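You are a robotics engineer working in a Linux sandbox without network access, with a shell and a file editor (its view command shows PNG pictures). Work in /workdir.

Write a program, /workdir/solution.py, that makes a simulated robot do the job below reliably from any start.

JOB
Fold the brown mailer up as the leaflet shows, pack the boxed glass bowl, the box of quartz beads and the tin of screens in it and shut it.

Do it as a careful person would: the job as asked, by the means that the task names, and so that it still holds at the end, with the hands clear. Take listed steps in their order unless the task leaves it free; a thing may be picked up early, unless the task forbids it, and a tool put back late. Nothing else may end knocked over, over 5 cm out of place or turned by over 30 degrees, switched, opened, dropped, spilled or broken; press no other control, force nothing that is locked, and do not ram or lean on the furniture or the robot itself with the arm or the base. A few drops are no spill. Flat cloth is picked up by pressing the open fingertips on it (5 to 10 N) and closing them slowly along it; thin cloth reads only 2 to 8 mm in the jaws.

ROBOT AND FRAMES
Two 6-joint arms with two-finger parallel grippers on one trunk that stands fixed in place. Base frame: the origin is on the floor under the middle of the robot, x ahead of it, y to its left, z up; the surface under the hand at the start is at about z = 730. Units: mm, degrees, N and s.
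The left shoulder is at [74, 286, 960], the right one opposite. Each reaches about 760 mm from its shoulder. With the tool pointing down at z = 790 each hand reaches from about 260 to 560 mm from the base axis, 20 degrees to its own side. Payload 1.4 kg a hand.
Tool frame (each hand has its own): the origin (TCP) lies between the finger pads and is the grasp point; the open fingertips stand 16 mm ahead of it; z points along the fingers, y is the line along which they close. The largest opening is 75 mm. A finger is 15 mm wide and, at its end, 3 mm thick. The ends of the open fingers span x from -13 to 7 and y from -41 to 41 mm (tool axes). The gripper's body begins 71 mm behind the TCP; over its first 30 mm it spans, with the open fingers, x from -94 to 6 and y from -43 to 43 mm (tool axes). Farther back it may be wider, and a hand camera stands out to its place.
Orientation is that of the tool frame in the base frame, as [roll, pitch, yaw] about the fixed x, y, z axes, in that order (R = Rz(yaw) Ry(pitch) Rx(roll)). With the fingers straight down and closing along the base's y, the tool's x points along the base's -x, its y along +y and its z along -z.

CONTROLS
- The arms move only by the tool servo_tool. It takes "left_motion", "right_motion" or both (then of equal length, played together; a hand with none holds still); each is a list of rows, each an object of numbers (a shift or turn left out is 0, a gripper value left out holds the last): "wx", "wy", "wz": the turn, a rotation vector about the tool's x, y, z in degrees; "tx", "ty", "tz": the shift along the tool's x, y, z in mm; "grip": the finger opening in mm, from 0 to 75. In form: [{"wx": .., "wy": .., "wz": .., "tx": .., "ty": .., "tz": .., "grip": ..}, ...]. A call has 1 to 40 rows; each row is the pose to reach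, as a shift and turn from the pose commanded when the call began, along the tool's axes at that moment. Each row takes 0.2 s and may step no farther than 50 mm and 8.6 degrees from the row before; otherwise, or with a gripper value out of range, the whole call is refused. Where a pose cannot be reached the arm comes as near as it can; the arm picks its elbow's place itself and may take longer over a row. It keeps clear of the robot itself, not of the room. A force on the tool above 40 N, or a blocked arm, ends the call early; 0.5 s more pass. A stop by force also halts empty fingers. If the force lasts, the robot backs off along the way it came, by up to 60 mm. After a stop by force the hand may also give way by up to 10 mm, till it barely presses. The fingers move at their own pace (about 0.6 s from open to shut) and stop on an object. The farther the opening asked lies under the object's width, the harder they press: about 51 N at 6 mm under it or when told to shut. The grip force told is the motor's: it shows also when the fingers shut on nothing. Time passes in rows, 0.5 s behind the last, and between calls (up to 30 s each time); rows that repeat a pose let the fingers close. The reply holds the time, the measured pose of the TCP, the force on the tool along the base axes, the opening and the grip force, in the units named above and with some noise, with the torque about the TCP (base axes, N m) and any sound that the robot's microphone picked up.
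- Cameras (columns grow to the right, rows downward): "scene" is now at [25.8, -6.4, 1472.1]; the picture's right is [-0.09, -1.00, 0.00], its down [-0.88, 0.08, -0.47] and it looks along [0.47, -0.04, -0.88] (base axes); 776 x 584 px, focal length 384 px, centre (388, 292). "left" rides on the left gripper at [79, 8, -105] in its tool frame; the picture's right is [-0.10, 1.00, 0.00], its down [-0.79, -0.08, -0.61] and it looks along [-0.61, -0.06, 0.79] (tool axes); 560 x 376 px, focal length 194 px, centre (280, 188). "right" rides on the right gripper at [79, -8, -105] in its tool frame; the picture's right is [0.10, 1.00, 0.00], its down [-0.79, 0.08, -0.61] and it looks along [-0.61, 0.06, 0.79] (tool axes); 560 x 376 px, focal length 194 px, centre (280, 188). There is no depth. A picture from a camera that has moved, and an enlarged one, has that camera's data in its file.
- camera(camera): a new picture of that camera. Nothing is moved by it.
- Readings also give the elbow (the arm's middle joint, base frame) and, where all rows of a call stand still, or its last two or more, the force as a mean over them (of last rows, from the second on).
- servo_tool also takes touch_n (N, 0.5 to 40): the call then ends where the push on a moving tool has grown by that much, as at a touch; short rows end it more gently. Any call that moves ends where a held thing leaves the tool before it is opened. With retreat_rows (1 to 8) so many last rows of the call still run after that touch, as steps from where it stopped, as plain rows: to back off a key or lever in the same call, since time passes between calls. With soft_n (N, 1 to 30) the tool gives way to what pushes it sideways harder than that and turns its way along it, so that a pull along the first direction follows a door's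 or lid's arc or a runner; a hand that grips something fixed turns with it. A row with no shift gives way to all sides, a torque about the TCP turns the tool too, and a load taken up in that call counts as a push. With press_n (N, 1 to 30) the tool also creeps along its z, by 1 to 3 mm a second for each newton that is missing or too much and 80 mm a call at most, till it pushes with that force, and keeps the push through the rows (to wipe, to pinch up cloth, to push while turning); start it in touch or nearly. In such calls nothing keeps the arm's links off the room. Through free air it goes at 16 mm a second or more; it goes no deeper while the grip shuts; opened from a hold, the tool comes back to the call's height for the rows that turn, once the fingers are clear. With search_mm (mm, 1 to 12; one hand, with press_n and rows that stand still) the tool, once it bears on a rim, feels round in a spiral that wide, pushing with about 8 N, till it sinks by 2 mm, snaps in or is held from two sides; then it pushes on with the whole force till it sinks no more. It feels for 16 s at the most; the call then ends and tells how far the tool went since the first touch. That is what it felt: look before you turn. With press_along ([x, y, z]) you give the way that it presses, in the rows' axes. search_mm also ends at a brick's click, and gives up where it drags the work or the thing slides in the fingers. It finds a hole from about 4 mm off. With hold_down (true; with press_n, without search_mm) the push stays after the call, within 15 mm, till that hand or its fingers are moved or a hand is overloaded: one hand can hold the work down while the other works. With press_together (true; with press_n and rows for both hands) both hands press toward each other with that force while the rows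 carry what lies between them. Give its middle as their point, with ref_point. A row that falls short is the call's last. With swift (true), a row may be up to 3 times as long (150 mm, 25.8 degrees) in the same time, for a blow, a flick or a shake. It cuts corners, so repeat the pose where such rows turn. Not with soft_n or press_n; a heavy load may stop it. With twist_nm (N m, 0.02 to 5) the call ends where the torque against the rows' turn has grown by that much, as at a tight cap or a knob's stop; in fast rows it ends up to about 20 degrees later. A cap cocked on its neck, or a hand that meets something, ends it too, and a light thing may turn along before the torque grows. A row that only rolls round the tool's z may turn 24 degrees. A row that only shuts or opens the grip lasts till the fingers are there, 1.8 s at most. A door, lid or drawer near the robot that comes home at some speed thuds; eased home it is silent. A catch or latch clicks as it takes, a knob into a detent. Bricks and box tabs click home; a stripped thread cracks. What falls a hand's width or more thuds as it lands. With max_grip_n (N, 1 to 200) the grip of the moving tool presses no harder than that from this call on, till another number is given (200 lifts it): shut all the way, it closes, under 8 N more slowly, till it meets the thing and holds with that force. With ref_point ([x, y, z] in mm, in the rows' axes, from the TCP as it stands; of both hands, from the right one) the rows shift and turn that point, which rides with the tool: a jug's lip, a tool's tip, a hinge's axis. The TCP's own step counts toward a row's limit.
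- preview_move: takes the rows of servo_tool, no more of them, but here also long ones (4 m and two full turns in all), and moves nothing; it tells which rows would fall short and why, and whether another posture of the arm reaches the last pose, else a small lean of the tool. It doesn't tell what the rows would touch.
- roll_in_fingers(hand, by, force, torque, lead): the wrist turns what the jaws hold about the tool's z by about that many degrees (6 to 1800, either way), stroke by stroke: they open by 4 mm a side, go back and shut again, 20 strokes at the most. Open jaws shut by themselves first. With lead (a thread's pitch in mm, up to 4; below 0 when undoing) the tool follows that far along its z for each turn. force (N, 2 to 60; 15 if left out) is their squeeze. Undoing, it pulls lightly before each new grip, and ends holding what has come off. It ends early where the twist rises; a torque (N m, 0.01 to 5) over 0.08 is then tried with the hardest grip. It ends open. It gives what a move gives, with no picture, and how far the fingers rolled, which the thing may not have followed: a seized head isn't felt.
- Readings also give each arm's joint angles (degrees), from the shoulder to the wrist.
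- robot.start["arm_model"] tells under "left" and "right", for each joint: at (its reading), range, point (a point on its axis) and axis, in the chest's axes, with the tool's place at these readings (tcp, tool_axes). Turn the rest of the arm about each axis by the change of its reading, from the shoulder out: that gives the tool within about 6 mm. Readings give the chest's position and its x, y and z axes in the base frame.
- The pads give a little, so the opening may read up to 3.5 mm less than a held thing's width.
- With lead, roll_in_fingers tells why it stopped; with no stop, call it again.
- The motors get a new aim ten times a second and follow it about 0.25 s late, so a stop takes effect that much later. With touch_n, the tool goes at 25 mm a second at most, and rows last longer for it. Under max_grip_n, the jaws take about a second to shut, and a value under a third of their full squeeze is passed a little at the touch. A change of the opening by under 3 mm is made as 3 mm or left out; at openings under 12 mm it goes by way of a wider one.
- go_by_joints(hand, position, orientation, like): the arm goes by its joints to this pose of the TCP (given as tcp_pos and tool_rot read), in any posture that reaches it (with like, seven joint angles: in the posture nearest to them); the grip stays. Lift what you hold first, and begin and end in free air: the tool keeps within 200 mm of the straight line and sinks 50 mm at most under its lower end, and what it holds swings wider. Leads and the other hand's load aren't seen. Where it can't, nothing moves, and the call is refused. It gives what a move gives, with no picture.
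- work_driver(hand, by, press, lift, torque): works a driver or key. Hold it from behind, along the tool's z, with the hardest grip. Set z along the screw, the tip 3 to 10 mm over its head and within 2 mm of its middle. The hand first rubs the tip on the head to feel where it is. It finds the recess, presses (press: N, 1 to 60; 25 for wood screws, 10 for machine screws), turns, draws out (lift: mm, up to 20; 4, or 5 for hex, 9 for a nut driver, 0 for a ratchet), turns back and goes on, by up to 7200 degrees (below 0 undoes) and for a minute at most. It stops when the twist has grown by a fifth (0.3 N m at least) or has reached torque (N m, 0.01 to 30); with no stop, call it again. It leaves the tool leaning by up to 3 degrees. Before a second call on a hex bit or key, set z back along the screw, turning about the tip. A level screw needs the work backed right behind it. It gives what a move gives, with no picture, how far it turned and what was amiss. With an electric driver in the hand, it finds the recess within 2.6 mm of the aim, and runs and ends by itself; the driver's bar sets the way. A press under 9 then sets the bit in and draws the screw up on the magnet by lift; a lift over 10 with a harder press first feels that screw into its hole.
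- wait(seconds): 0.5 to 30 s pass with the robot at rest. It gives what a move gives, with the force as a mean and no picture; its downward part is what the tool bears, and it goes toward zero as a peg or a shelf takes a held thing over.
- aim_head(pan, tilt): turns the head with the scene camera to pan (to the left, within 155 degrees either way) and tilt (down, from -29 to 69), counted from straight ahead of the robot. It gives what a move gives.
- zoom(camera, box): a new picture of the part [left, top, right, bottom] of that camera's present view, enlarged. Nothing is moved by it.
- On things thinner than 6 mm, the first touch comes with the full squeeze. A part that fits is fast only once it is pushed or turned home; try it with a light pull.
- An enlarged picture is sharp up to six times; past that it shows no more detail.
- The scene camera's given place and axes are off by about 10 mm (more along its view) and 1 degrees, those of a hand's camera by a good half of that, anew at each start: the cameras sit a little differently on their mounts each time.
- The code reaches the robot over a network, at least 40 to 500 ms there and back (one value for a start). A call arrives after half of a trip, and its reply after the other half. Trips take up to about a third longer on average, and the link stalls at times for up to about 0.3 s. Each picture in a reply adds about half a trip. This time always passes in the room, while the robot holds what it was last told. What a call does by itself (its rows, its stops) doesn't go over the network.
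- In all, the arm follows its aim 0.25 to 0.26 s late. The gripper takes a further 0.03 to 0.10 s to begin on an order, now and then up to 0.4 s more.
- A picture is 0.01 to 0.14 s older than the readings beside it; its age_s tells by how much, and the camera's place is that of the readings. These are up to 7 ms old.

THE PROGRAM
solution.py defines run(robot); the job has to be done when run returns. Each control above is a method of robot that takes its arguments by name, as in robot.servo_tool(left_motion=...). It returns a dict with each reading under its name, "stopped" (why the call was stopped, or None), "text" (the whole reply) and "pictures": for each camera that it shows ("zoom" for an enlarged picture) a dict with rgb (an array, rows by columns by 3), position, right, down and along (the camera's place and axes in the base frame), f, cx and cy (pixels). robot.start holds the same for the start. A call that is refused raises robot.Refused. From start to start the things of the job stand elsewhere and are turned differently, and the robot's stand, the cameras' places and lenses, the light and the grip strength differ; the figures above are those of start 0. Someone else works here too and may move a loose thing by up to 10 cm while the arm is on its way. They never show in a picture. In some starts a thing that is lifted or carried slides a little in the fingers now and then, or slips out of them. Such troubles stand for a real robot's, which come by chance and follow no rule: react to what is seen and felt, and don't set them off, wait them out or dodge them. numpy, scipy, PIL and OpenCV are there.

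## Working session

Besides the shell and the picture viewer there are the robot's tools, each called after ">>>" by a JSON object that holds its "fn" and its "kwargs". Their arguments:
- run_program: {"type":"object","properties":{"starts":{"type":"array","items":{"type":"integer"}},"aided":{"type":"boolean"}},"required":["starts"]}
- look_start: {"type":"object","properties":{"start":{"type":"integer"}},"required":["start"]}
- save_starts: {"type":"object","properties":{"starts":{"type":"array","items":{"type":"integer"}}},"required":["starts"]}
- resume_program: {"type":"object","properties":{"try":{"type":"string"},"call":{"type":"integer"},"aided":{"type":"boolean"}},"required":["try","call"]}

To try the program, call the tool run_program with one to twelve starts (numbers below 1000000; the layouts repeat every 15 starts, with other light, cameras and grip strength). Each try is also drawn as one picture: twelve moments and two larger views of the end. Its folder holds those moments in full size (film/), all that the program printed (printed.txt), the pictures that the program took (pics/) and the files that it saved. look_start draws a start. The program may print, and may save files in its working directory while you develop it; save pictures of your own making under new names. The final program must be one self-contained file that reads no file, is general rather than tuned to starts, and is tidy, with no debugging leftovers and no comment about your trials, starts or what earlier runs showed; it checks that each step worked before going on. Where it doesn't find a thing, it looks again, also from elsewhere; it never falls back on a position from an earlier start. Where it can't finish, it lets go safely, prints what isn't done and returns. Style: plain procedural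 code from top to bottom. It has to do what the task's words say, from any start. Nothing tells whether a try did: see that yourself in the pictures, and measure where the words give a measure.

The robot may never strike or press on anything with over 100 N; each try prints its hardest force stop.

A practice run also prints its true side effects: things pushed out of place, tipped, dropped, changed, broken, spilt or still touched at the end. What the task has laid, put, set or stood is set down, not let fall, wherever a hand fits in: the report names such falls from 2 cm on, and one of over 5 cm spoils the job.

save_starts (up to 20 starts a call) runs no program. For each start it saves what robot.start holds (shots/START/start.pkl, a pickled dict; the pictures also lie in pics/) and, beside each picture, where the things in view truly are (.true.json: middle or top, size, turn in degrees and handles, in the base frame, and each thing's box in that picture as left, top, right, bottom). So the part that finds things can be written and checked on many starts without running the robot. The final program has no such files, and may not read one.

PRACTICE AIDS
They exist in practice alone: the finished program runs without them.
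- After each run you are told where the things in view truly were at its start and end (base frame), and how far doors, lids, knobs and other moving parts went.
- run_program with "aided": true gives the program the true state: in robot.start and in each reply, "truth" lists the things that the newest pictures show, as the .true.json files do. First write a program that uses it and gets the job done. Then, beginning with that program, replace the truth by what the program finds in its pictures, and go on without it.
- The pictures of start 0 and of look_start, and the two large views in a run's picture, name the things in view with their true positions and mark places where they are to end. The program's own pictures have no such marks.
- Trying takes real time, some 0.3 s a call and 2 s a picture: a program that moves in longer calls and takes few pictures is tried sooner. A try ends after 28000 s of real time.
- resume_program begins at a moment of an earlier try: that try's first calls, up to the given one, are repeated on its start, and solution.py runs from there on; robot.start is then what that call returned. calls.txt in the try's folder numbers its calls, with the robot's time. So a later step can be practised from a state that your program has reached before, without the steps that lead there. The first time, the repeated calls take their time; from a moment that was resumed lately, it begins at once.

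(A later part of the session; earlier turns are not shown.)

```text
truly, at the end (base frame, mm): brown mailer middle [414.0, 12.0, 731.0], turned -88.0 degrees; brown mailer left wall top middle [410.0, 107.0, 795.0], turned to 90.3 degrees (shut 90.0, open 0.0); brown mailer right wall top middle [418.0, -83.0, 795.0], turned to 86.3 degrees (shut 90.0, open 0.0); brown mailer left outer wall middle [410.0, 110.0, 763.0], turned to 89.6 degrees (shut 90.0, open 0.0); brown mailer right outer wall middle [418.0, -87.0, 763.0], turned to 89.6 degrees (shut 90.0, open 0.0); brown mailer right front ear middle [384.0, -85.0, 762.0], turned to 89.5 degrees (shut 90.0, open 0.0); brown mailer left front ear middle [376.0, 105.0, 762.0], turned to 89.5 degrees (shut 90.0, open 0.0); brown mailer left lid wing middle [411.0, 98.0, 769.0], turned to 91.2 degrees (shut 90.0, open 0.0); brown mailer left inner wall middle [410.0, 103.0, 763.0], turned to 89.1 degrees (shut 90.0, open 0.0); brown mailer right inner wall middle [418.0, -79.0, 764.0], turned to 93.1 degrees (shut 90.0, open 0.0); brown mailer right lid wing middle [418.0, -75.0, 769.0], turned to 91.1 degrees (shut 90.0, open 0.0); brown mailer lid middle [415.0, 12.0, 792.0], turned to 91.0 degrees (shut 90.0, open 0.0); brown mailer front wall middle [352.0, 9.0, 763.0], turned to 89.2 degrees (shut 90.0, open 0.0); brown mailer tuck flap middle [355.0, 9.0, 762.0], turned to 88.6 degrees (shut 90.0, open 0.0); brown mailer back wall middle [475.0, 14.0, 763.0], turned to 91.2 degrees (shut 90.0, open 0.0); mailer leaflet middle [692.0, -168.0, 863.0], turned -87.0 degrees
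truly, parts that move: brown mailer front wall turns from 90 (shut) to 0 (open) degrees: 0 at the start, 0 to 148.1 on the way, 89.2 at the end; brown mailer right front ear turns from 90 (shut) to 0 (open) degrees: -0 at the start, -32.9 to 147.9 on the way, 89.5 at the end; brown mailer left front ear turns from 90 (shut) to 0 (open) degrees: -0 at the start, -32.9 to 148.5 on the way, 89.5 at the end; brown mailer right outer wall turns from 90 (shut) to 0 (open) degrees: 0 at the start, 0 to 90.3 on the way, 89.6 at the end; brown mailer right wall top turns from 90 (shut) to 0 (open) degrees: 0 at the start, -0.2 to 98.4 on the way, 86.3 at the end; brown mailer right inner wall turns from 90 (shut) to 0 (open) degrees: 0 at the start, -0.1 to 108.9 on the way, 93.1 at the end; brown mailer left outer wall turns from 90 (shut) to 0 (open) degrees: 0 at the start, 0 to 89.9 on the way, 89.6 at the end; brown mailer back wall turns from 90 (shut) to 0 (open) degrees: -0 at the start, -0 to 130.7 on the way, 91.2 at the end
The mailer is folded, packed and shut.

start 33: the program ran to its end; ended at 1215 s after 503 calls; force stops 0; side effects: none; picture: runs/090_start33/film.png
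truly, at the start (base frame, mm): brown mailer middle [480.0, 261.0, 731.0], turned -92.0 degrees; boxed glass bowl middle [568.0, -59.0, 742.0], turned 50.0 degrees; brown mailer inside top [484.0, 261.0, 733.0], turned -92.0 degrees; box of quartz beads middle [457.0, -166.0, 739.0], turned 57.0 degrees; tin of screens middle [415.0, -41.0, 739.0], turned 77.0 degrees; brown mailer front wall middle [388.0, 264.0, 731.0], turned to 0.0 degrees (shut 90.0, open 0.0); brown mailer right front ear middle [385.0, 142.0, 731.0], turned to -0.0 degrees (shut 90.0, open 0.0); brown mailer left front ear middle [393.0, 386.0, 731.0], turned to -0.0 degrees (shut 90.0, open 0.0); brown mailer right outer wall middle [476.0, 131.0, 731.0], turned to 0.0 degrees (shut 90.0, open 0.0); brown mailer right wall top middle [475.0, 96.0, 731.0], turned to 0.0 degrees (shut 90.0, open 0.0); brown mailer left outer wall middle [485.0, 391.0, 731.0], turned to 0.0 degrees (shut 90.0, open 0.0); brown mailer right inner wall middle [474.0, 62.0, 731.0], turned to 0.0 degrees (shut 90.0, open 0.0); brown mailer left wall top middle [486.0, 426.0, 731.0], turned to 0.0 degrees (shut 90.0, open 0.0); brown mailer back wall middle [573.0, 258.0, 731.0], turned to -0.0 degrees (shut 90.0, open 0.0); brown mailer right back ear middle [568.0, 136.0, 731.0], turned to 0.0 degrees (shut 90.0, open 0.0); brown mailer left inner wall middle [487.0, 460.0, 731.0], turned to 0.0 degrees (shut 90.0, open 0.0)
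truly, at the end (base frame, mm): brown mailer middle [417.0, 14.0, 731.0], turned -91.0 degrees; brown mailer left wall top middle [418.0, 109.0, 794.0], turned to 90.5 degrees (shut 90.0, open 0.0); brown mailer right wall top middle [416.0, -81.0, 795.0], turned to 86.4 degrees (shut 90.0, open 0.0); brown mailer left outer wall middle [418.0, 113.0, 763.0], turned to 89.6 degrees (shut 90.0, open 0.0); brown mailer right outer wall middle [416.0, -85.0, 763.0], turned to 89.6 degrees (shut 90.0, open 0.0); brown mailer right front ear middle [381.0, -81.0, 762.0], turned to 89.5 degrees (shut 90.0, open 0.0); brown mailer left lid wing middle [418.0, 101.0, 769.0], turned to 90.7 degrees (shut 90.0, open 0.0); brown mailer left inner wall middle [418.0, 105.0, 763.0], turned to 88.8 degrees (shut 90.0, open 0.0); brown mailer right inner wall middle [416.0, -77.0, 764.0], turned to 92.9 degrees (shut 90.0, open 0.0); brown mailer right lid wing middle [416.0, -72.0, 769.0], turned to 91.6 degrees (shut 90.0, open 0.0); brown mailer lid middle [417.0, 14.0, 792.0], turned to 91.0 degrees (shut 90.0, open 0.0); brown mailer front wall middle [355.0, 15.0, 763.0], turned to 89.2 degrees (shut 90.0, open 0.0); brown mailer tuck flap middle [358.0, 15.0, 762.0], turned to 88.6 degrees (shut 90.0, open 0.0); brown mailer back wall middle [478.0, 13.0, 763.0], turned to 91.2 degrees (shut 90.0, open 0.0); mailer leaflet middle [767.0, -126.0, 863.0], turned -88.0 degrees
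truly, parts that move: brown mailer front wall turns from 90 (shut) to 0 (open) degrees: 0 at the start, 0 to 150.7 on the way, 89.2 at the end; brown mailer right front ear turns from 90 (shut) to 0 (open) degrees: -0 at the start, -43.8 to 151.7 on the way, 89.5 at the end; brown mailer left front ear turns from 90 (shut) to 0 (open) degrees: -0 at the start, -43.8 to 148.6 on the way, 89.5 at the end; brown mailer right outer wall turns from 90 (shut) to 0 (open) degrees: 0 at the start, 0 to 90.3 on the way, 89.6 at the end; brown mailer right wall top turns from 90 (shut) to 0 (open) degrees: 0 at the start, -0.2 to 98.3 on the way, 86.4 at the end; brown mailer left outer wall turns from 90 (shut) to 0 (open) degrees: 0 at the start, 0 to 89.8 on the way, 89.6 at the end; brown mailer right inner wall turns from 90 (shut) to 0 (open) degrees: 0 at the start, 0 to 111 on the way, 92.9 at the end; brown mailer left wall top turns from 90 (shut) to 0 (open) degrees: 0 at the start, -1.6 to 98.2 on the way, 90.5 at the end
slide the blank within reach x3 | The mailer is folded, packed and shut.

start 34: the program ran to its end; ended at 1395 s after 515 calls; force stops 0; side effects: none; picture: runs/090_start34/film.png
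truly, at the start (base frame, mm): brown mailer middle [439.0, 262.0, 731.0], turned -30.0 degrees; boxed glass bowl middle [525.0, -83.0, 742.0], turned 131.0 degrees; brown mailer inside top [441.0, 266.0, 733.0], turned -30.0 degrees; box of quartz beads middle [339.0, 0.0, 739.0], turned 45.0 degrees; tin of screens middle [424.0, -84.0, 739.0], turned -62.0 degrees; brown mailer left front ear middle [287.0, 245.0, 731.0], turned to -0.0 degrees (shut 90.0, open 0.0); brown mailer front wall middle [393.0, 182.0, 731.0], turned to 0.0 degrees (shut 90.0, open 0.0); brown mailer left outer wall middle [327.0, 328.0, 731.0], turned to 0.0 degrees (shut 90.0, open 0.0); brown mailer left wall top middle [297.0, 345.0, 731.0], turned to 0.0 degrees (shut 90.0, open 0.0); brown mailer left inner wall middle [267.0, 362.0, 731.0], turned to 0.0 degrees (shut 90.0, open 0.0); brown mailer left back ear middle [380.0, 403.0, 731.0], turned to 0.0 degrees (shut 90.0, open 0.0); brown mailer back wall middle [486.0, 343.0, 731.0], turned to 0.0 degrees (shut 90.0, open 0.0); brown mailer right front ear middle [499.0, 121.0, 731.0], turned to -0.0 degrees (shut 90.0, open 0.0); brown mailer right outer wall middle [552.0, 197.0, 731.0], turned to 0.0 degrees (shut 90.0, open 0.0); brown mailer right wall top middle [582.0, 179.0, 731.0], turned to 0.0 degrees (shut 90.0, open 0.0); brown mailer right back ear middle [591.0, 280.0, 731.0], turned to 0.0 degrees (shut 90.0, open 0.0)
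truly, at the end (base frame, mm): brown mailer middle [418.0, 11.0, 731.0], turned -90.0 degrees; brown mailer right wall top middle [419.0, -85.0, 795.0], turned to 87.3 degrees (shut 90.0, open 0.0); brown mailer left wall top middle [417.0, 106.0, 794.0], turned to 90.4 degrees (shut 90.0, open 0.0); brown mailer right outer wall middle [419.0, -88.0, 763.0], turned to 89.6 degrees (shut 90.0, open 0.0); brown mailer left outer wall middle [417.0, 109.0, 763.0], turned to 89.6 degrees (shut 90.0, open 0.0); brown mailer right front ear middle [384.0, -85.0, 762.0], turned to 89.5 degrees (shut 90.0, open 0.0); brown mailer left front ear middle [383.0, 105.0, 762.0], turned to 89.5 degrees (shut 90.0, open 0.0); brown mailer right inner wall middle [419.0, -81.0, 764.0], turned to 92.1 degrees (shut 90.0, open 0.0); brown mailer right lid wing middle [419.0, -76.0, 769.0], turned to 91.1 degrees (shut 90.0, open 0.0); brown mailer left lid wing middle [417.0, 97.0, 769.0], turned to 90.5 degrees (shut 90.0, open 0.0); brown mailer left inner wall middle [417.0, 102.0, 763.0], turned to 88.9 degrees (shut 90.0, open 0.0); brown mailer lid middle [418.0, 11.0, 792.0], turned to 91.0 degrees (shut 90.0, open 0.0); brown mailer front wall middle [356.0, 10.0, 763.0], turned to 89.2 degrees (shut 90.0, open 0.0); brown mailer tuck flap middle [359.0, 10.0, 762.0], turned to 88.6 degrees (shut 90.0, open 0.0); brown mailer back wall middle [479.0, 11.0, 763.0], turned to 91.2 degrees (shut 90.0, open 0.0); mailer leaflet middle [686.0, -126.0, 863.0], turned -89.0 degrees
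truly, parts that move: brown mailer left front ear turns from 90 (shut) to 0 (open) degrees: -0 at the start, -40.9 to 147.6 on the way, 89.5 at the end; brown mailer front wall turns from 90 (shut) to 0 (open) degrees: 0 at the start, 0 to 150 on the way, 89.2 at the end; brown mailer left outer wall turns from 90 (shut) to 0 (open) degrees: 0 at the start, 0 to 90.3 on the way, 89.6 at the end; brown mailer left wall top turns from 90 (shut) to 0 (open) degrees: 0 at the start, -0.7 to 99.2 on the way, 90.4 at the end; brown mailer left inner wall turns from 90 (shut) to 0 (open) degrees: 0 at the start, -0.6 to 109.2 on the way, 88.9 at the end; brown mailer left back ear turns from 90 (shut) to 0 (open) degrees: 0 at the start, 0 to 139.3 on the way, 89.6 at the end; brown mailer back wall turns from 90 (shut) to 0 (open) degrees: 0 at the start, 0 to 131.2 on the way, 91.2 at the end; brown mailer right front ear turns from 90 (shut) to 0 (open) degrees: -0 at the start, -40.9 to 149.9 on the way, 89.5 at the end
raise the front wall x2 | The mailer is folded, packed and shut.

start 35: the program ran to its end; ended at 1095 s after 448 calls; force stops 0; side effects: none; picture: runs/090_start35/film.png
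truly, at the start (base frame, mm): brown mailer middle [382.0, 27.0, 731.0], turned -74.0 degrees; boxed glass bowl middle [311.0, -266.0, 742.0], turned 35.0 degrees; brown mailer inside top [386.0, 28.0, 733.0], turned -74.0 degrees; box of quartz beads middle [475.0, -309.0, 739.0], turned -127.0 degrees; tin of screens middle [547.0, -216.0, 739.0], turned 41.0 degrees; brown mailer front wall middle [293.0, 1.0, 731.0], turned to 0.0 degrees (shut 90.0, open 0.0); brown mailer left front ear middle [259.0, 119.0, 731.0], turned to -0.0 degrees (shut 90.0, open 0.0); brown mailer left outer wall middle [345.0, 152.0, 731.0], turned to 0.0 degrees (shut 90.0, open 0.0); brown mailer left wall top middle [335.0, 185.0, 731.0], turned to 0.0 degrees (shut 90.0, open 0.0); brown mailer right inner wall middle [438.0, -164.0, 731.0], turned to 0.0 degrees (shut 90.0, open 0.0); brown mailer right front ear middle [328.0, -116.0, 731.0], turned to -0.0 degrees (shut 90.0, open 0.0); brown mailer left inner wall middle [325.0, 218.0, 731.0], turned to 0.0 degrees (shut 90.0, open 0.0); brown mailer right wall top middle [428.0, -131.0, 731.0], turned to 0.0 degrees (shut 90.0, open 0.0); brown mailer back wall middle [471.0, 54.0, 731.0], turned to -0.0 degrees (shut 90.0, open 0.0); brown mailer right outer wall middle [419.0, -97.0, 731.0], turned to 0.0 degrees (shut 90.0, open 0.0); brown mailer left back ear middle [435.0, 171.0, 731.0], turned to 0.0 degrees (shut 90.0, open 0.0)
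truly, at the end (base frame, mm): brown mailer middle [401.0, 14.0, 731.0], turned -88.0 degrees; brown mailer left wall top middle [397.0, 109.0, 795.0], turned to 89.0 degrees (shut 90.0, open 0.0); brown mailer right wall top middle [405.0, -81.0, 795.0], turned to 86.0 degrees (shut 90.0, open 0.0); brown mailer left outer wall middle [397.0, 112.0, 763.0], turned to 89.6 degrees (shut 90.0, open 0.0); brown mailer left front ear middle [363.0, 107.0, 762.0], turned to 89.5 degrees (shut 90.0, open 0.0); brown mailer right outer wall middle [405.0, -85.0, 763.0], turned to 89.6 degrees (shut 90.0, open 0.0); brown mailer left inner wall middle [397.0, 105.0, 764.0], turned to 90.3 degrees (shut 90.0, open 0.0); brown mailer left lid wing middle [398.0, 100.0, 769.0], turned to 91.1 degrees (shut 90.0, open 0.0); brown mailer right front ear middle [371.0, -83.0, 762.0], turned to 89.5 degrees (shut 90.0, open 0.0); brown mailer right inner wall middle [405.0, -78.0, 764.0], turned to 93.3 degrees (shut 90.0, open 0.0); brown mailer right lid wing middle [405.0, -73.0, 769.0], turned to 91.2 degrees (shut 90.0, open 0.0); brown mailer lid middle [401.0, 14.0, 792.0], turned to 91.0 degrees (shut 90.0, open 0.0); brown mailer front wall middle [339.0, 11.0, 763.0], turned to 89.2 degrees (shut 90.0, open 0.0); brown mailer tuck flap middle [342.0, 11.0, 762.0], turned to 88.6 degrees (shut 90.0, open 0.0); brown mailer back wall middle [462.0, 16.0, 763.0], turned to 91.2 degrees (shut 90.0, open 0.0); mailer leaflet middle [699.0, -335.0, 863.0], turned -90.0 degrees
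truly, parts that move: brown mailer front wall turns from 90 (shut) to 0 (open) degrees: 0 at the start, 0 to 146.7 on the way, 89.2 at the end; brown mailer left front ear turns from 90 (shut) to 0 (open) degrees: -0 at the start, -27.9 to 149.5 on the way, 89.5 at the end; brown mailer left outer wall turns from 90 (shut) to 0 (open) degrees: 0 at the start, 0 to 90.3 on the way, 89.6 at the end; brown mailer left wall top turns from 90 (shut) to 0 (open) degrees: 0 at the start, -0.1 to 99.4 on the way, 89 at the end; brown mailer right inner wall turns from 90 (shut) to 0 (open) degrees: 0 at the start, -0.1 to 106.7 on the way, 93.3 at the end; brown mailer right front ear turns from 90 (shut) to 0 (open) degrees: -0 at the start, -27.9 to 149.8 on the way, 89.5 at the end; brown mailer left inner wall turns from 90 (shut) to 0 (open) degrees: 0 at the start, -0.1 to 109.2 on the way, 90.3 at the end; brown mailer right wall top turns from 90 (shut) to 0 (open) degrees: 0 at the start, -0.2 to 98.9 on the way, 86 at the end
The mailer is folded, packed and shut.

start 36: the program ran to its end; ended at 1075 s after 441 calls; force stops 0; side effects: none; picture: runs/090_start36/film.png
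truly, at the start (base frame, mm): brown mailer middle [290.0, 96.0, 731.0], turned -85.0 degrees; boxed glass bowl middle [367.0, -238.0, 742.0], turned 98.0 degrees; brown mailer inside top [294.0, 97.0, 733.0], turned -85.0 degrees; box of quartz beads middle [383.0, -344.0, 739.0], turned -94.0 degrees; tin of screens middle [445.0, -144.0, 739.0], turned 178.0 degrees; brown mailer right outer wall middle [303.0, -33.0, 731.0], turned to 0.0 degrees (shut 90.0, open 0.0); brown mailer right front ear middle [211.0, -34.0, 731.0], turned to -0.0 degrees (shut 90.0, open 0.0); brown mailer front wall middle [198.0, 88.0, 731.0], turned to 0.0 degrees (shut 90.0, open 0.0); brown mailer right wall top middle [306.0, -68.0, 731.0], turned to 0.0 degrees (shut 90.0, open 0.0); brown mailer right back ear middle [393.0, -17.0, 731.0], turned to 0.0 degrees (shut 90.0, open 0.0); brown mailer back wall middle [383.0, 105.0, 731.0], turned to -0.0 degrees (shut 90.0, open 0.0); brown mailer right inner wall middle [309.0, -102.0, 731.0], turned to 0.0 degrees (shut 90.0, open 0.0); brown mailer left outer wall middle [278.0, 226.0, 731.0], turned to 0.0 degrees (shut 90.0, open 0.0); brown mailer left front ear middle [187.0, 209.0, 731.0], turned to -0.0 degrees (shut 90.0, open 0.0); mailer leaflet middle [649.0, -285.0, 863.0], turned -90.0 degrees; brown mailer right lid wing middle [485.0, 4.0, 731.0], turned to 0.0 degrees (shut 90.0, open 0.0)
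truly, at the end (base frame, mm): brown mailer middle [397.0, 13.0, 731.0], turned -88.0 degrees; brown mailer left wall top middle [393.0, 109.0, 795.0], turned to 89.8 degrees (shut 90.0, open 0.0); brown mailer right wall top middle [400.0, -82.0, 795.0], turned to 86.2 degrees (shut 90.0, open 0.0); brown mailer left outer wall middle [393.0, 112.0, 763.0], turned to 89.6 degrees (shut 90.0, open 0.0); brown mailer right outer wall middle [400.0, -85.0, 763.0], turned to 89.6 degrees (shut 90.0, open 0.0); brown mailer right front ear middle [366.0, -83.0, 762.0], turned to 89.5 degrees (shut 90.0, open 0.0); brown mailer left front ear middle [359.0, 107.0, 762.0], turned to 89.5 degrees (shut 90.0, open 0.0); brown mailer left lid wing middle [394.0, 100.0, 769.0], turned to 91.1 degrees (shut 90.0, open 0.0); brown mailer left inner wall middle [393.0, 105.0, 764.0], turned to 89.6 degrees (shut 90.0, open 0.0); brown mailer right inner wall middle [400.0, -78.0, 764.0], turned to 93.2 degrees (shut 90.0, open 0.0); brown mailer right lid wing middle [400.0, -73.0, 769.0], turned to 91.1 degrees (shut 90.0, open 0.0); brown mailer lid middle [397.0, 13.0, 792.0], turned to 91.0 degrees (shut 90.0, open 0.0); mailer leaflet middle [649.0, -285.0, 863.0], turned -90.0 degrees; brown mailer front wall middle [335.0, 11.0, 763.0], turned to 89.2 degrees (shut 90.0, open 0.0); brown mailer tuck flap middle [338.0, 11.0, 762.0], turned to 88.6 degrees (shut 90.0, open 0.0); brown mailer back wall middle [457.0, 16.0, 763.0], turned to 91.2 degrees (shut 90.0, open 0.0)
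truly, parts that move: brown mailer right outer wall turns from 90 (shut) to 0 (open) degrees: 0 at the start, 0 to 90.4 on the way, 89.6 at the end; brown mailer right front ear turns from 90 (shut) to 0 (open) degrees: -0 at the start, -33.9 to 146.2 on the way, 89.5 at the end; brown mailer front wall turns from 90 (shut) to 0 (open) degrees: 0 at the start, 0 to 148.3 on the way, 89.2 at the end; brown mailer right wall top turns from 90 (shut) to 0 (open) degrees: 0 at the start, -0.1 to 98.3 on the way, 86.2 at the end; brown mailer right back ear turns from 90 (shut) to 0 (open) degrees: 0 at the start, 0 to 142.9 on the way, 89.5 at the end; brown mailer back wall turns from 90 (shut) to 0 (open) degrees: -0 at the start, -0 to 130.8 on the way, 91.2 at the end; brown mailer right inner wall turns from 90 (shut) to 0 (open) degrees: 0 at the start, -0.1 to 110.7 on the way, 93.2 at the end; brown mailer left outer wall turns from 90 (shut) to 0 (open) degrees: 0 at the start, 0 to 90.4 on the way, 89.6 at the end
The mailer is folded, packed and shut.

start 39: the program ran to its end; ended at 1215 s after 487 calls; force stops 0; side effects: none; picture: runs/090_start39/film.png
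truly, at the start (base frame, mm): brown mailer middle [451.0, 237.0, 731.0], turned -93.0 degrees; boxed glass bowl middle [376.0, -42.0, 742.0], turned -32.0 degrees; brown mailer inside top [455.0, 237.0, 733.0], turned -93.0 degrees; box of quartz beads middle [403.0, -247.0, 739.0], turned -117.0 degrees; tin of screens middle [445.0, -167.0, 739.0], turned -58.0 degrees; brown mailer right front ear middle [353.0, 119.0, 731.0], turned to -0.0 degrees (shut 90.0, open 0.0); brown mailer front wall middle [358.0, 241.0, 731.0], turned to 0.0 degrees (shut 90.0, open 0.0); brown mailer right outer wall middle [445.0, 107.0, 731.0], turned to 0.0 degrees (shut 90.0, open 0.0); brown mailer right wall top middle [443.0, 72.0, 731.0], turned to 0.0 degrees (shut 90.0, open 0.0); brown mailer right inner wall middle [442.0, 38.0, 731.0], turned to 0.0 degrees (shut 90.0, open 0.0); brown mailer right back ear middle [537.0, 110.0, 731.0], turned to 0.0 degrees (shut 90.0, open 0.0); brown mailer back wall middle [544.0, 233.0, 731.0], turned to -0.0 degrees (shut 90.0, open 0.0); brown mailer left front ear middle [365.0, 363.0, 731.0], turned to -0.0 degrees (shut 90.0, open 0.0); brown mailer left outer wall middle [457.0, 367.0, 731.0], turned to 0.0 degrees (shut 90.0, open 0.0); brown mailer left wall top middle [458.0, 401.0, 731.0], turned to 0.0 degrees (shut 90.0, open 0.0); brown mailer left back ear middle [548.0, 355.0, 731.0], turned to 0.0 degrees (shut 90.0, open 0.0)
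truly, at the end (base frame, mm): brown mailer middle [407.0, 4.0, 731.0], turned -90.0 degrees; brown mailer right wall top middle [407.0, -91.0, 795.0], turned to 86.6 degrees (shut 90.0, open 0.0); brown mailer left wall top middle [407.0, 99.0, 795.0], turned to 88.6 degrees (shut 90.0, open 0.0); brown mailer right outer wall middle [407.0, -94.0, 763.0], turned to 89.6 degrees (shut 90.0, open 0.0); brown mailer right front ear middle [373.0, -91.0, 762.0], turned to 89.5 degrees (shut 90.0, open 0.0); brown mailer left outer wall middle [407.0, 103.0, 763.0], turned to 89.6 degrees (shut 90.0, open 0.0); brown mailer left front ear middle [373.0, 99.0, 762.0], turned to 89.5 degrees (shut 90.0, open 0.0); brown mailer right inner wall middle [407.0, -87.0, 764.0], turned to 92.8 degrees (shut 90.0, open 0.0); brown mailer right lid wing middle [407.0, -82.0, 769.0], turned to 91.2 degrees (shut 90.0, open 0.0); brown mailer left inner wall middle [407.0, 96.0, 764.0], turned to 90.7 degrees (shut 90.0, open 0.0); brown mailer left lid wing middle [407.0, 91.0, 769.0], turned to 91.1 degrees (shut 90.0, open 0.0); brown mailer lid middle [407.0, 4.0, 792.0], turned to 91.0 degrees (shut 90.0, open 0.0); brown mailer front wall middle [345.0, 4.0, 763.0], turned to 89.2 degrees (shut 90.0, open 0.0); brown mailer tuck flap middle [348.0, 4.0, 762.0], turned to 88.6 degrees (shut 90.0, open 0.0); brown mailer back wall middle [468.0, 4.0, 763.0], turned to 91.2 degrees (shut 90.0, open 0.0); mailer leaflet middle [672.0, -179.0, 863.0], turned -87.0 degrees
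truly, parts that move: brown mailer right front ear turns from 90 (shut) to 0 (open) degrees: -0 at the start, -46.6 to 150.4 on the way, 89.5 at the end; brown mailer front wall turns from 90 (shut) to 0 (open) degrees: 0 at the start, 0 to 151.4 on the way, 89.2 at the end; brown mailer right outer wall turns from 90 (shut) to 0 (open) degrees: 0 at the start, -0.1 to 90.3 on the way, 89.6 at the end; brown mailer right wall top turns from 90 (shut) to 0 (open) degrees: 0 at the start, -0.2 to 98.8 on the way, 86.6 at the end; brown mailer right inner wall turns from 90 (shut) to 0 (open) degrees: 0 at the start, 0 to 110.6 on the way, 92.8 at the end; brown mailer right back ear turns from 90 (shut) to 0 (open) degrees: 0 at the start, 0 to 143.4 on the way, 89.6 at the end; brown mailer back wall turns from 90 (shut) to 0 (open) degrees: -0 at the start, -0 to 132.4 on the way, 91.2 at the end; brown mailer left front ear turns from 90 (shut) to 0 (open) degrees: -0 at the start, -46.6 to 149.9 on the way, 89.5 at the end
raise the front wall x3 | The mailer is folded, packed and shut.

start 40: the program ran to its end; ended at 1238 s after 450 calls; force stops 0; side effects: none; picture: runs/090_start40/film.png
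truly, at the start (base frame, mm): brown mailer middle [417.0, 142.0, 731.0], turned -74.0 degrees; boxed glass bowl middle [483.0, -265.0, 742.0], turned 2.0 degrees; brown mailer inside top [421.0, 143.0, 733.0], turned -74.0 degrees; box of quartz beads middle [467.0, -162.0, 739.0], turned -78.0 degrees; tin of screens middle [392.0, -131.0, 739.0], turned 7.0 degrees; brown mailer front wall middle [328.0, 117.0, 731.0], turned to 0.0 degrees (shut 90.0, open 0.0); brown mailer right front ear middle [362.0, 0.0, 731.0], turned to -0.0 degrees (shut 90.0, open 0.0); brown mailer left front ear middle [296.0, 235.0, 731.0], turned to -0.0 degrees (shut 90.0, open 0.0); brown mailer right outer wall middle [452.0, 17.0, 731.0], turned to 0.0 degrees (shut 90.0, open 0.0); brown mailer left outer wall middle [382.0, 267.0, 731.0], turned to 0.0 degrees (shut 90.0, open 0.0); brown mailer right wall top middle [462.0, -16.0, 731.0], turned to 0.0 degrees (shut 90.0, open 0.0); brown mailer back wall middle [507.0, 168.0, 731.0], turned to -0.0 degrees (shut 90.0, open 0.0); brown mailer left wall top middle [372.0, 301.0, 731.0], turned to 0.0 degrees (shut 90.0, open 0.0); brown mailer right inner wall middle [471.0, -49.0, 731.0], turned to 0.0 degrees (shut 90.0, open 0.0); brown mailer right back ear middle [538.0, 49.0, 731.0], turned to 0.0 degrees (shut 90.0, open 0.0); brown mailer left inner wall middle [363.0, 334.0, 731.0], turned to 0.0 degrees (shut 90.0, open 0.0)
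truly, at the end (base frame, mm): brown mailer middle [410.0, 10.0, 731.0], turned -91.0 degrees; brown mailer right wall top middle [408.0, -85.0, 795.0], turned to 86.3 degrees (shut 90.0, open 0.0); brown mailer left wall top middle [412.0, 106.0, 795.0], turned to 89.8 degrees (shut 90.0, open 0.0); brown mailer right outer wall middle [408.0, -88.0, 763.0], turned to 89.6 degrees (shut 90.0, open 0.0); brown mailer left outer wall middle [412.0, 109.0, 763.0], turned to 89.6 degrees (shut 90.0, open 0.0); brown mailer right front ear middle [374.0, -84.0, 762.0], turned to 89.5 degrees (shut 90.0, open 0.0); brown mailer right inner wall middle [408.0, -81.0, 764.0], turned to 93.0 degrees (shut 90.0, open 0.0); brown mailer right lid wing middle [409.0, -76.0, 769.0], turned to 91.0 degrees (shut 90.0, open 0.0); brown mailer left lid wing middle [412.0, 97.0, 769.0], turned to 89.9 degrees (shut 90.0, open 0.0); brown mailer left inner wall middle [412.0, 102.0, 764.0], turned to 89.6 degrees (shut 90.0, open 0.0); brown mailer lid middle [410.0, 10.0, 792.0], turned to 91.0 degrees (shut 90.0, open 0.0); brown mailer front wall middle [348.0, 12.0, 763.0], turned to 89.2 degrees (shut 90.0, open 0.0); brown mailer tuck flap middle [351.0, 12.0, 762.0], turned to 88.6 degrees (shut 90.0, open 0.0); brown mailer back wall middle [471.0, 9.0, 763.0], turned to 91.2 degrees (shut 90.0, open 0.0); mailer leaflet middle [724.0, -231.0, 863.0], turned -92.0 degrees
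truly, parts that move: brown mailer front wall turns from 90 (shut) to 0 (open) degrees: 0 at the start, 0 to 148.4 on the way, 89.2 at the end; brown mailer right front ear turns from 90 (shut) to 0 (open) degrees: -0 at the start, -34.2 to 150.7 on the way, 89.5 at the end; brown mailer left front ear turns from 90 (shut) to 0 (open) degrees: -0 at the start, -34.2 to 148.5 on the way, 89.5 at the end; brown mailer right outer wall turns from 90 (shut) to 0 (open) degrees: 0 at the start, 0 to 90.3 on the way, 89.6 at the end; brown mailer left outer wall turns from 90 (shut) to 0 (open) degrees: 0 at the start, 0 to 90.1 on the way, 89.6 at the end; brown mailer right wall top turns from 90 (shut) to 0 (open) degrees: 0 at the start, 0 to 99.1 on the way, 86.3 at the end; brown mailer back wall turns from 90 (shut) to 0 (open) degrees: -0 at the start, -0 to 131.7 on the way, 91.2 at the end; brown mailer left wall top turns from 90 (shut) to 0 (open) degrees: 0 at the start, -0.3 to 98.7 on the way, 89.8 at the end
The mailer is folded, packed and shut.

start 41: the program ran to its end; ended at 1148 s after 467 calls; force stops 0; side effects: none; picture: runs/090_start41/film.png
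truly, at the start (base frame, mm): brown mailer middle [453.0, 122.0, 731.0], turned -122.0 degrees; boxed glass bowl middle [306.0, -224.0, 742.0], turned -108.0 degrees; brown mailer inside top [456.0, 120.0, 733.0], turned -122.0 degrees; box of quartz beads middle [450.0, -307.0, 739.0], turned 22.0 degrees; tin of screens middle [516.0, -161.0, 739.0], turned -150.0 degrees; brown mailer right front ear middle [309.0, 68.0, 731.0], turned to -0.0 degrees (shut 90.0, open 0.0); brown mailer front wall middle [374.0, 172.0, 731.0], turned to 0.0 degrees (shut 90.0, open 0.0); brown mailer right outer wall middle [383.0, 13.0, 731.0], turned to 0.0 degrees (shut 90.0, open 0.0); brown mailer right wall top middle [364.0, -17.0, 731.0], turned to 0.0 degrees (shut 90.0, open 0.0); brown mailer right inner wall middle [346.0, -46.0, 731.0], turned to 0.0 degrees (shut 90.0, open 0.0); brown mailer right back ear middle [464.0, -30.0, 731.0], turned to 0.0 degrees (shut 90.0, open 0.0); brown mailer left front ear middle [441.0, 275.0, 731.0], turned to -0.0 degrees (shut 90.0, open 0.0); brown mailer back wall middle [531.0, 72.0, 731.0], turned to -0.0 degrees (shut 90.0, open 0.0); brown mailer left outer wall middle [522.0, 232.0, 731.0], turned to 0.0 degrees (shut 90.0, open 0.0); brown mailer left wall top middle [541.0, 261.0, 731.0], turned to 0.0 degrees (shut 90.0, open 0.0); brown mailer left back ear middle [596.0, 176.0, 731.0], turned to 0.0 degrees (shut 90.0, open 0.0)
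truly, at the end (base frame, mm): brown mailer middle [413.0, 8.0, 731.0], turned -87.0 degrees; brown mailer right wall top middle [417.0, -88.0, 795.0], turned to 86.6 degrees (shut 90.0, open 0.0); brown mailer left wall top middle [408.0, 103.0, 795.0], turned to 89.9 degrees (shut 90.0, open 0.0); brown mailer right outer wall middle [418.0, -91.0, 763.0], turned to 89.6 degrees (shut 90.0, open 0.0); brown mailer left outer wall middle [407.0, 106.0, 763.0], turned to 89.6 degrees (shut 90.0, open 0.0); brown mailer right front ear middle [383.0, -89.0, 762.0], turned to 89.5 degrees (shut 90.0, open 0.0); brown mailer right inner wall middle [417.0, -84.0, 764.0], turned to 92.7 degrees (shut 90.0, open 0.0); brown mailer left front ear middle [373.0, 101.0, 762.0], turned to 89.5 degrees (shut 90.0, open 0.0); brown mailer right lid wing middle [417.0, -79.0, 769.0], turned to 91.0 degrees (shut 90.0, open 0.0); brown mailer left lid wing middle [408.0, 94.0, 769.0], turned to 90.1 degrees (shut 90.0, open 0.0); brown mailer left inner wall middle [408.0, 99.0, 764.0], turned to 89.5 degrees (shut 90.0, open 0.0); brown mailer lid middle [413.0, 8.0, 792.0], turned to 91.0 degrees (shut 90.0, open 0.0); brown mailer front wall middle [351.0, 4.0, 763.0], turned to 89.2 degrees (shut 90.0, open 0.0); brown mailer tuck flap middle [354.0, 5.0, 762.0], turned to 88.6 degrees (shut 90.0, open 0.0); brown mailer back wall middle [473.0, 11.0, 763.0], turned to 91.2 degrees (shut 90.0, open 0.0); mailer leaflet middle [699.0, -335.0, 863.0], turned -90.0 degrees
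truly, parts that move: brown mailer right front ear turns from 90 (shut) to 0 (open) degrees: -0 at the start, -36.2 to 150 on the way, 89.5 at the end; brown mailer front wall turns from 90 (shut) to 0 (open) degrees: 0 at the start, 0 to 148.8 on the way, 89.2 at the end; brown mailer right outer wall turns from 90 (shut) to 0 (open) degrees: 0 at the start, 0 to 90.3 on the way, 89.6 at the end; brown mailer right wall top turns from 90 (shut) to 0 (open) degrees: 0 at the start, -0.2 to 98.8 on the way, 86.6 at the end; brown mailer right inner wall turns from 90 (shut) to 0 (open) degrees: 0 at the start, 0 to 110.8 on the way, 92.7 at the end; brown mailer right back ear turns from 90 (shut) to 0 (open) degrees: 0 at the start, 0 to 142.3 on the way, 89.5 at the end; brown mailer left front ear turns from 90 (shut) to 0 (open) degrees: -0 at the start, -36.2 to 149.2 on the way, 89.5 at the end; brown mailer back wall turns from 90 (shut) to 0 (open) degrees: -0 at the start, -0 to 131.8 on the way, 91.2 at the end
The mailer is folded, packed and shut.

start 43: the program ran to its end; ended at 1129 s after 449 calls; force stops 0; side effects: none; picture: runs/090_start43/film.png
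truly, at the start (base frame, mm): brown mailer middle [365.0, 124.0, 731.0], turned -69.0 degrees; boxed glass bowl middle [283.0, -119.0, 742.0], turned -23.0 degrees; brown mailer inside top [369.0, 126.0, 733.0], turned -69.0 degrees; box of quartz beads middle [338.0, -326.0, 739.0], turned 47.0 degrees; tin of screens middle [439.0, -198.0, 739.0], turned -64.0 degrees; brown mailer front wall middle [278.0, 92.0, 731.0], turned to 0.0 degrees (shut 90.0, open 0.0); brown mailer left front ear middle [236.0, 207.0, 731.0], turned to -0.0 degrees (shut 90.0, open 0.0); brown mailer right front ear middle [322.0, -23.0, 731.0], turned to -0.0 degrees (shut 90.0, open 0.0); brown mailer left outer wall middle [320.0, 246.0, 731.0], turned to 0.0 degrees (shut 90.0, open 0.0); brown mailer right outer wall middle [411.0, 2.0, 731.0], turned to 0.0 degrees (shut 90.0, open 0.0); brown mailer back wall middle [452.0, 157.0, 731.0], turned to -0.0 degrees (shut 90.0, open 0.0); brown mailer left wall top middle [307.0, 279.0, 731.0], turned to 0.0 degrees (shut 90.0, open 0.0); brown mailer right wall top middle [423.0, -30.0, 731.0], turned to 0.0 degrees (shut 90.0, open 0.0); brown mailer left back ear middle [408.0, 271.0, 731.0], turned to 0.0 degrees (shut 90.0, open 0.0); brown mailer right back ear middle [494.0, 42.0, 731.0], turned to 0.0 degrees (shut 90.0, open 0.0); brown mailer left inner wall middle [295.0, 311.0, 731.0], turned to 0.0 degrees (shut 90.0, open 0.0)
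truly, at the end (base frame, mm): brown mailer middle [408.0, 17.0, 731.0], turned -89.0 degrees; brown mailer left wall top middle [406.0, 112.0, 795.0], turned to 88.8 degrees (shut 90.0, open 0.0); brown mailer right wall top middle [410.0, -78.0, 795.0], turned to 86.5 degrees (shut 90.0, open 0.0); brown mailer left outer wall middle [406.0, 115.0, 763.0], turned to 89.6 degrees (shut 90.0, open 0.0); brown mailer right outer wall middle [410.0, -82.0, 763.0], turned to 89.6 degrees (shut 90.0, open 0.0); brown mailer right front ear middle [376.0, -79.0, 762.0], turned to 89.5 degrees (shut 90.0, open 0.0); brown mailer left front ear middle [371.0, 111.0, 762.0], turned to 89.5 degrees (shut 90.0, open 0.0); brown mailer left inner wall middle [406.0, 108.0, 764.0], turned to 90.5 degrees (shut 90.0, open 0.0); brown mailer left lid wing middle [406.0, 103.0, 769.0], turned to 91.0 degrees (shut 90.0, open 0.0); brown mailer right inner wall middle [410.0, -75.0, 764.0], turned to 92.8 degrees (shut 90.0, open 0.0); brown mailer right lid wing middle [410.0, -70.0, 769.0], turned to 91.1 degrees (shut 90.0, open 0.0); brown mailer lid middle [408.0, 17.0, 792.0], turned to 91.0 degrees (shut 90.0, open 0.0); brown mailer front wall middle [346.0, 15.0, 763.0], turned to 89.2 degrees (shut 90.0, open 0.0); brown mailer tuck flap middle [349.0, 15.0, 762.0], turned to 88.6 degrees (shut 90.0, open 0.0); mailer leaflet middle [649.0, -285.0, 863.0], turned -90.0 degrees; brown mailer back wall middle [469.0, 18.0, 763.0], turned to 91.2 degrees (shut 90.0, open 0.0)
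truly, parts that move: brown mailer front wall turns from 90 (shut) to 0 (open) degrees: 0 at the start, 0 to 142.1 on the way, 89.2 at the end; brown mailer left front ear turns from 90 (shut) to 0 (open) degrees: -0 at the start, -16.1 to 147.6 on the way, 89.5 at the end; brown mailer right front ear turns from 90 (shut) to 0 (open) degrees: -0 at the start, -16.1 to 146.5 on the way, 89.5 at the end; brown mailer left outer wall turns from 90 (shut) to 0 (open) degrees: 0 at the start, 0 to 90.2 on the way, 89.6 at the end; brown mailer right outer wall turns from 90 (shut) to 0 (open) degrees: 0 at the start, 0 to 90.3 on the way, 89.6 at the end; brown mailer back wall turns from 90 (shut) to 0 (open) degrees: -0 at the start, -0 to 132.4 on the way, 91.2 at the end; brown mailer left wall top turns from 90 (shut) to 0 (open) degrees: 0 at the start, 0 to 98.9 on the way, 88.8 at the end; brown mailer right wall top turns from 90 (shut) to 0 (open) degrees: 0 at the start, -0.1 to 98.6 on the way, 86.5 at the end
The mailer is folded, packed and shut.

start 44: the program ran to its end; ended at 1114 s after 438 calls; force stops 0; side effects: none; picture: runs/090_start44/film.png
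truly, at the start (base frame, mm): brown mailer middle [391.0, 125.0, 731.0], turned -61.0 degrees; boxed glass bowl middle [454.0, -334.0, 742.0], turned -8.0 degrees; brown mailer inside top [395.0, 127.0, 733.0], turned -61.0 degrees; box of quartz beads middle [314.0, -306.0, 739.0], turned -76.0 degrees; tin of screens middle [415.0, -196.0, 739.0], turned 163.0 degrees; brown mailer front wall middle [310.0, 80.0, 731.0], turned to 0.0 degrees (shut 90.0, open 0.0); brown mailer right front ear middle [371.0, -26.0, 731.0], turned to -0.0 degrees (shut 90.0, open 0.0); brown mailer left front ear middle [251.0, 188.0, 731.0], turned to -0.0 degrees (shut 90.0, open 0.0); brown mailer right outer wall middle [455.0, 12.0, 731.0], turned to 0.0 degrees (shut 90.0, open 0.0); brown mailer left outer wall middle [328.0, 239.0, 731.0], turned to 0.0 degrees (shut 90.0, open 0.0); brown mailer right wall top middle [472.0, -18.0, 731.0], turned to 0.0 degrees (shut 90.0, open 0.0); brown mailer back wall middle [473.0, 171.0, 731.0], turned to -0.0 degrees (shut 90.0, open 0.0); brown mailer left wall top middle [311.0, 269.0, 731.0], turned to 0.0 degrees (shut 90.0, open 0.0); brown mailer right inner wall middle [488.0, -48.0, 731.0], turned to 0.0 degrees (shut 90.0, open 0.0); brown mailer right back ear middle [531.0, 63.0, 731.0], turned to 0.0 degrees (shut 90.0, open 0.0); brown mailer left back ear middle [412.0, 277.0, 731.0], turned to 0.0 degrees (shut 90.0, open 0.0)
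truly, at the end (base frame, mm): brown mailer middle [396.0, 13.0, 731.0], turned -88.0 degrees; brown mailer left wall top middle [392.0, 108.0, 795.0], turned to 89.1 degrees (shut 90.0, open 0.0); brown mailer right wall top middle [399.0, -82.0, 795.0], turned to 87.0 degrees (shut 90.0, open 0.0); brown mailer left outer wall middle [392.0, 111.0, 763.0], turned to 89.6 degrees (shut 90.0, open 0.0); brown mailer right outer wall middle [399.0, -86.0, 763.0], turned to 89.6 degrees (shut 90.0, open 0.0); brown mailer right front ear middle [364.0, -83.0, 762.0], turned to 89.5 degrees (shut 90.0, open 0.0); brown mailer left front ear middle [358.0, 107.0, 762.0], turned to 89.5 degrees (shut 90.0, open 0.0); brown mailer left inner wall middle [393.0, 104.0, 764.0], turned to 90.2 degrees (shut 90.0, open 0.0); brown mailer left lid wing middle [393.0, 99.0, 769.0], turned to 91.1 degrees (shut 90.0, open 0.0); brown mailer right inner wall middle [398.0, -79.0, 764.0], turned to 92.3 degrees (shut 90.0, open 0.0); brown mailer right lid wing middle [399.0, -74.0, 769.0], turned to 91.1 degrees (shut 90.0, open 0.0); brown mailer lid middle [396.0, 13.0, 792.0], turned to 91.0 degrees (shut 90.0, open 0.0); mailer leaflet middle [639.0, -242.0, 863.0], turned -98.0 degrees; brown mailer front wall middle [334.0, 11.0, 763.0], turned to 89.2 degrees (shut 90.0, open 0.0); brown mailer tuck flap middle [337.0, 11.0, 762.0], turned to 88.6 degrees (shut 90.0, open 0.0); brown mailer back wall middle [456.0, 15.0, 763.0], turned to 91.2 degrees (shut 90.0, open 0.0)
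truly, parts that move: brown mailer front wall turns from 90 (shut) to 0 (open) degrees: 0 at the start, 0 to 150.5 on the way, 89.2 at the end; brown mailer right front ear turns from 90 (shut) to 0 (open) degrees: -0 at the start, -43.1 to 149.7 on the way, 89.5 at the end; brown mailer left front ear turns from 90 (shut) to 0 (open) degrees: -0 at the start, -43.1 to 150.6 on the way, 89.5 at the end; brown mailer right outer wall turns from 90 (shut) to 0 (open) degrees: 0 at the start, 0 to 90.3 on the way, 89.6 at the end; brown mailer left outer wall turns from 90 (shut) to 0 (open) degrees: 0 at the start, 0 to 90 on the way, 89.6 at the end; brown mailer right wall top turns from 90 (shut) to 0 (open) degrees: 0 at the start, 0 to 99 on the way, 87 at the end; brown mailer back wall turns from 90 (shut) to 0 (open) degrees: -0 at the start, -0 to 133.1 on the way, 91.2 at the end; brown mailer left wall top turns from 90 (shut) to 0 (open) degrees: 0 at the start, -1.3 to 98.6 on the way, 89.1 at the end
The mailer is folded, packed and shut.
```

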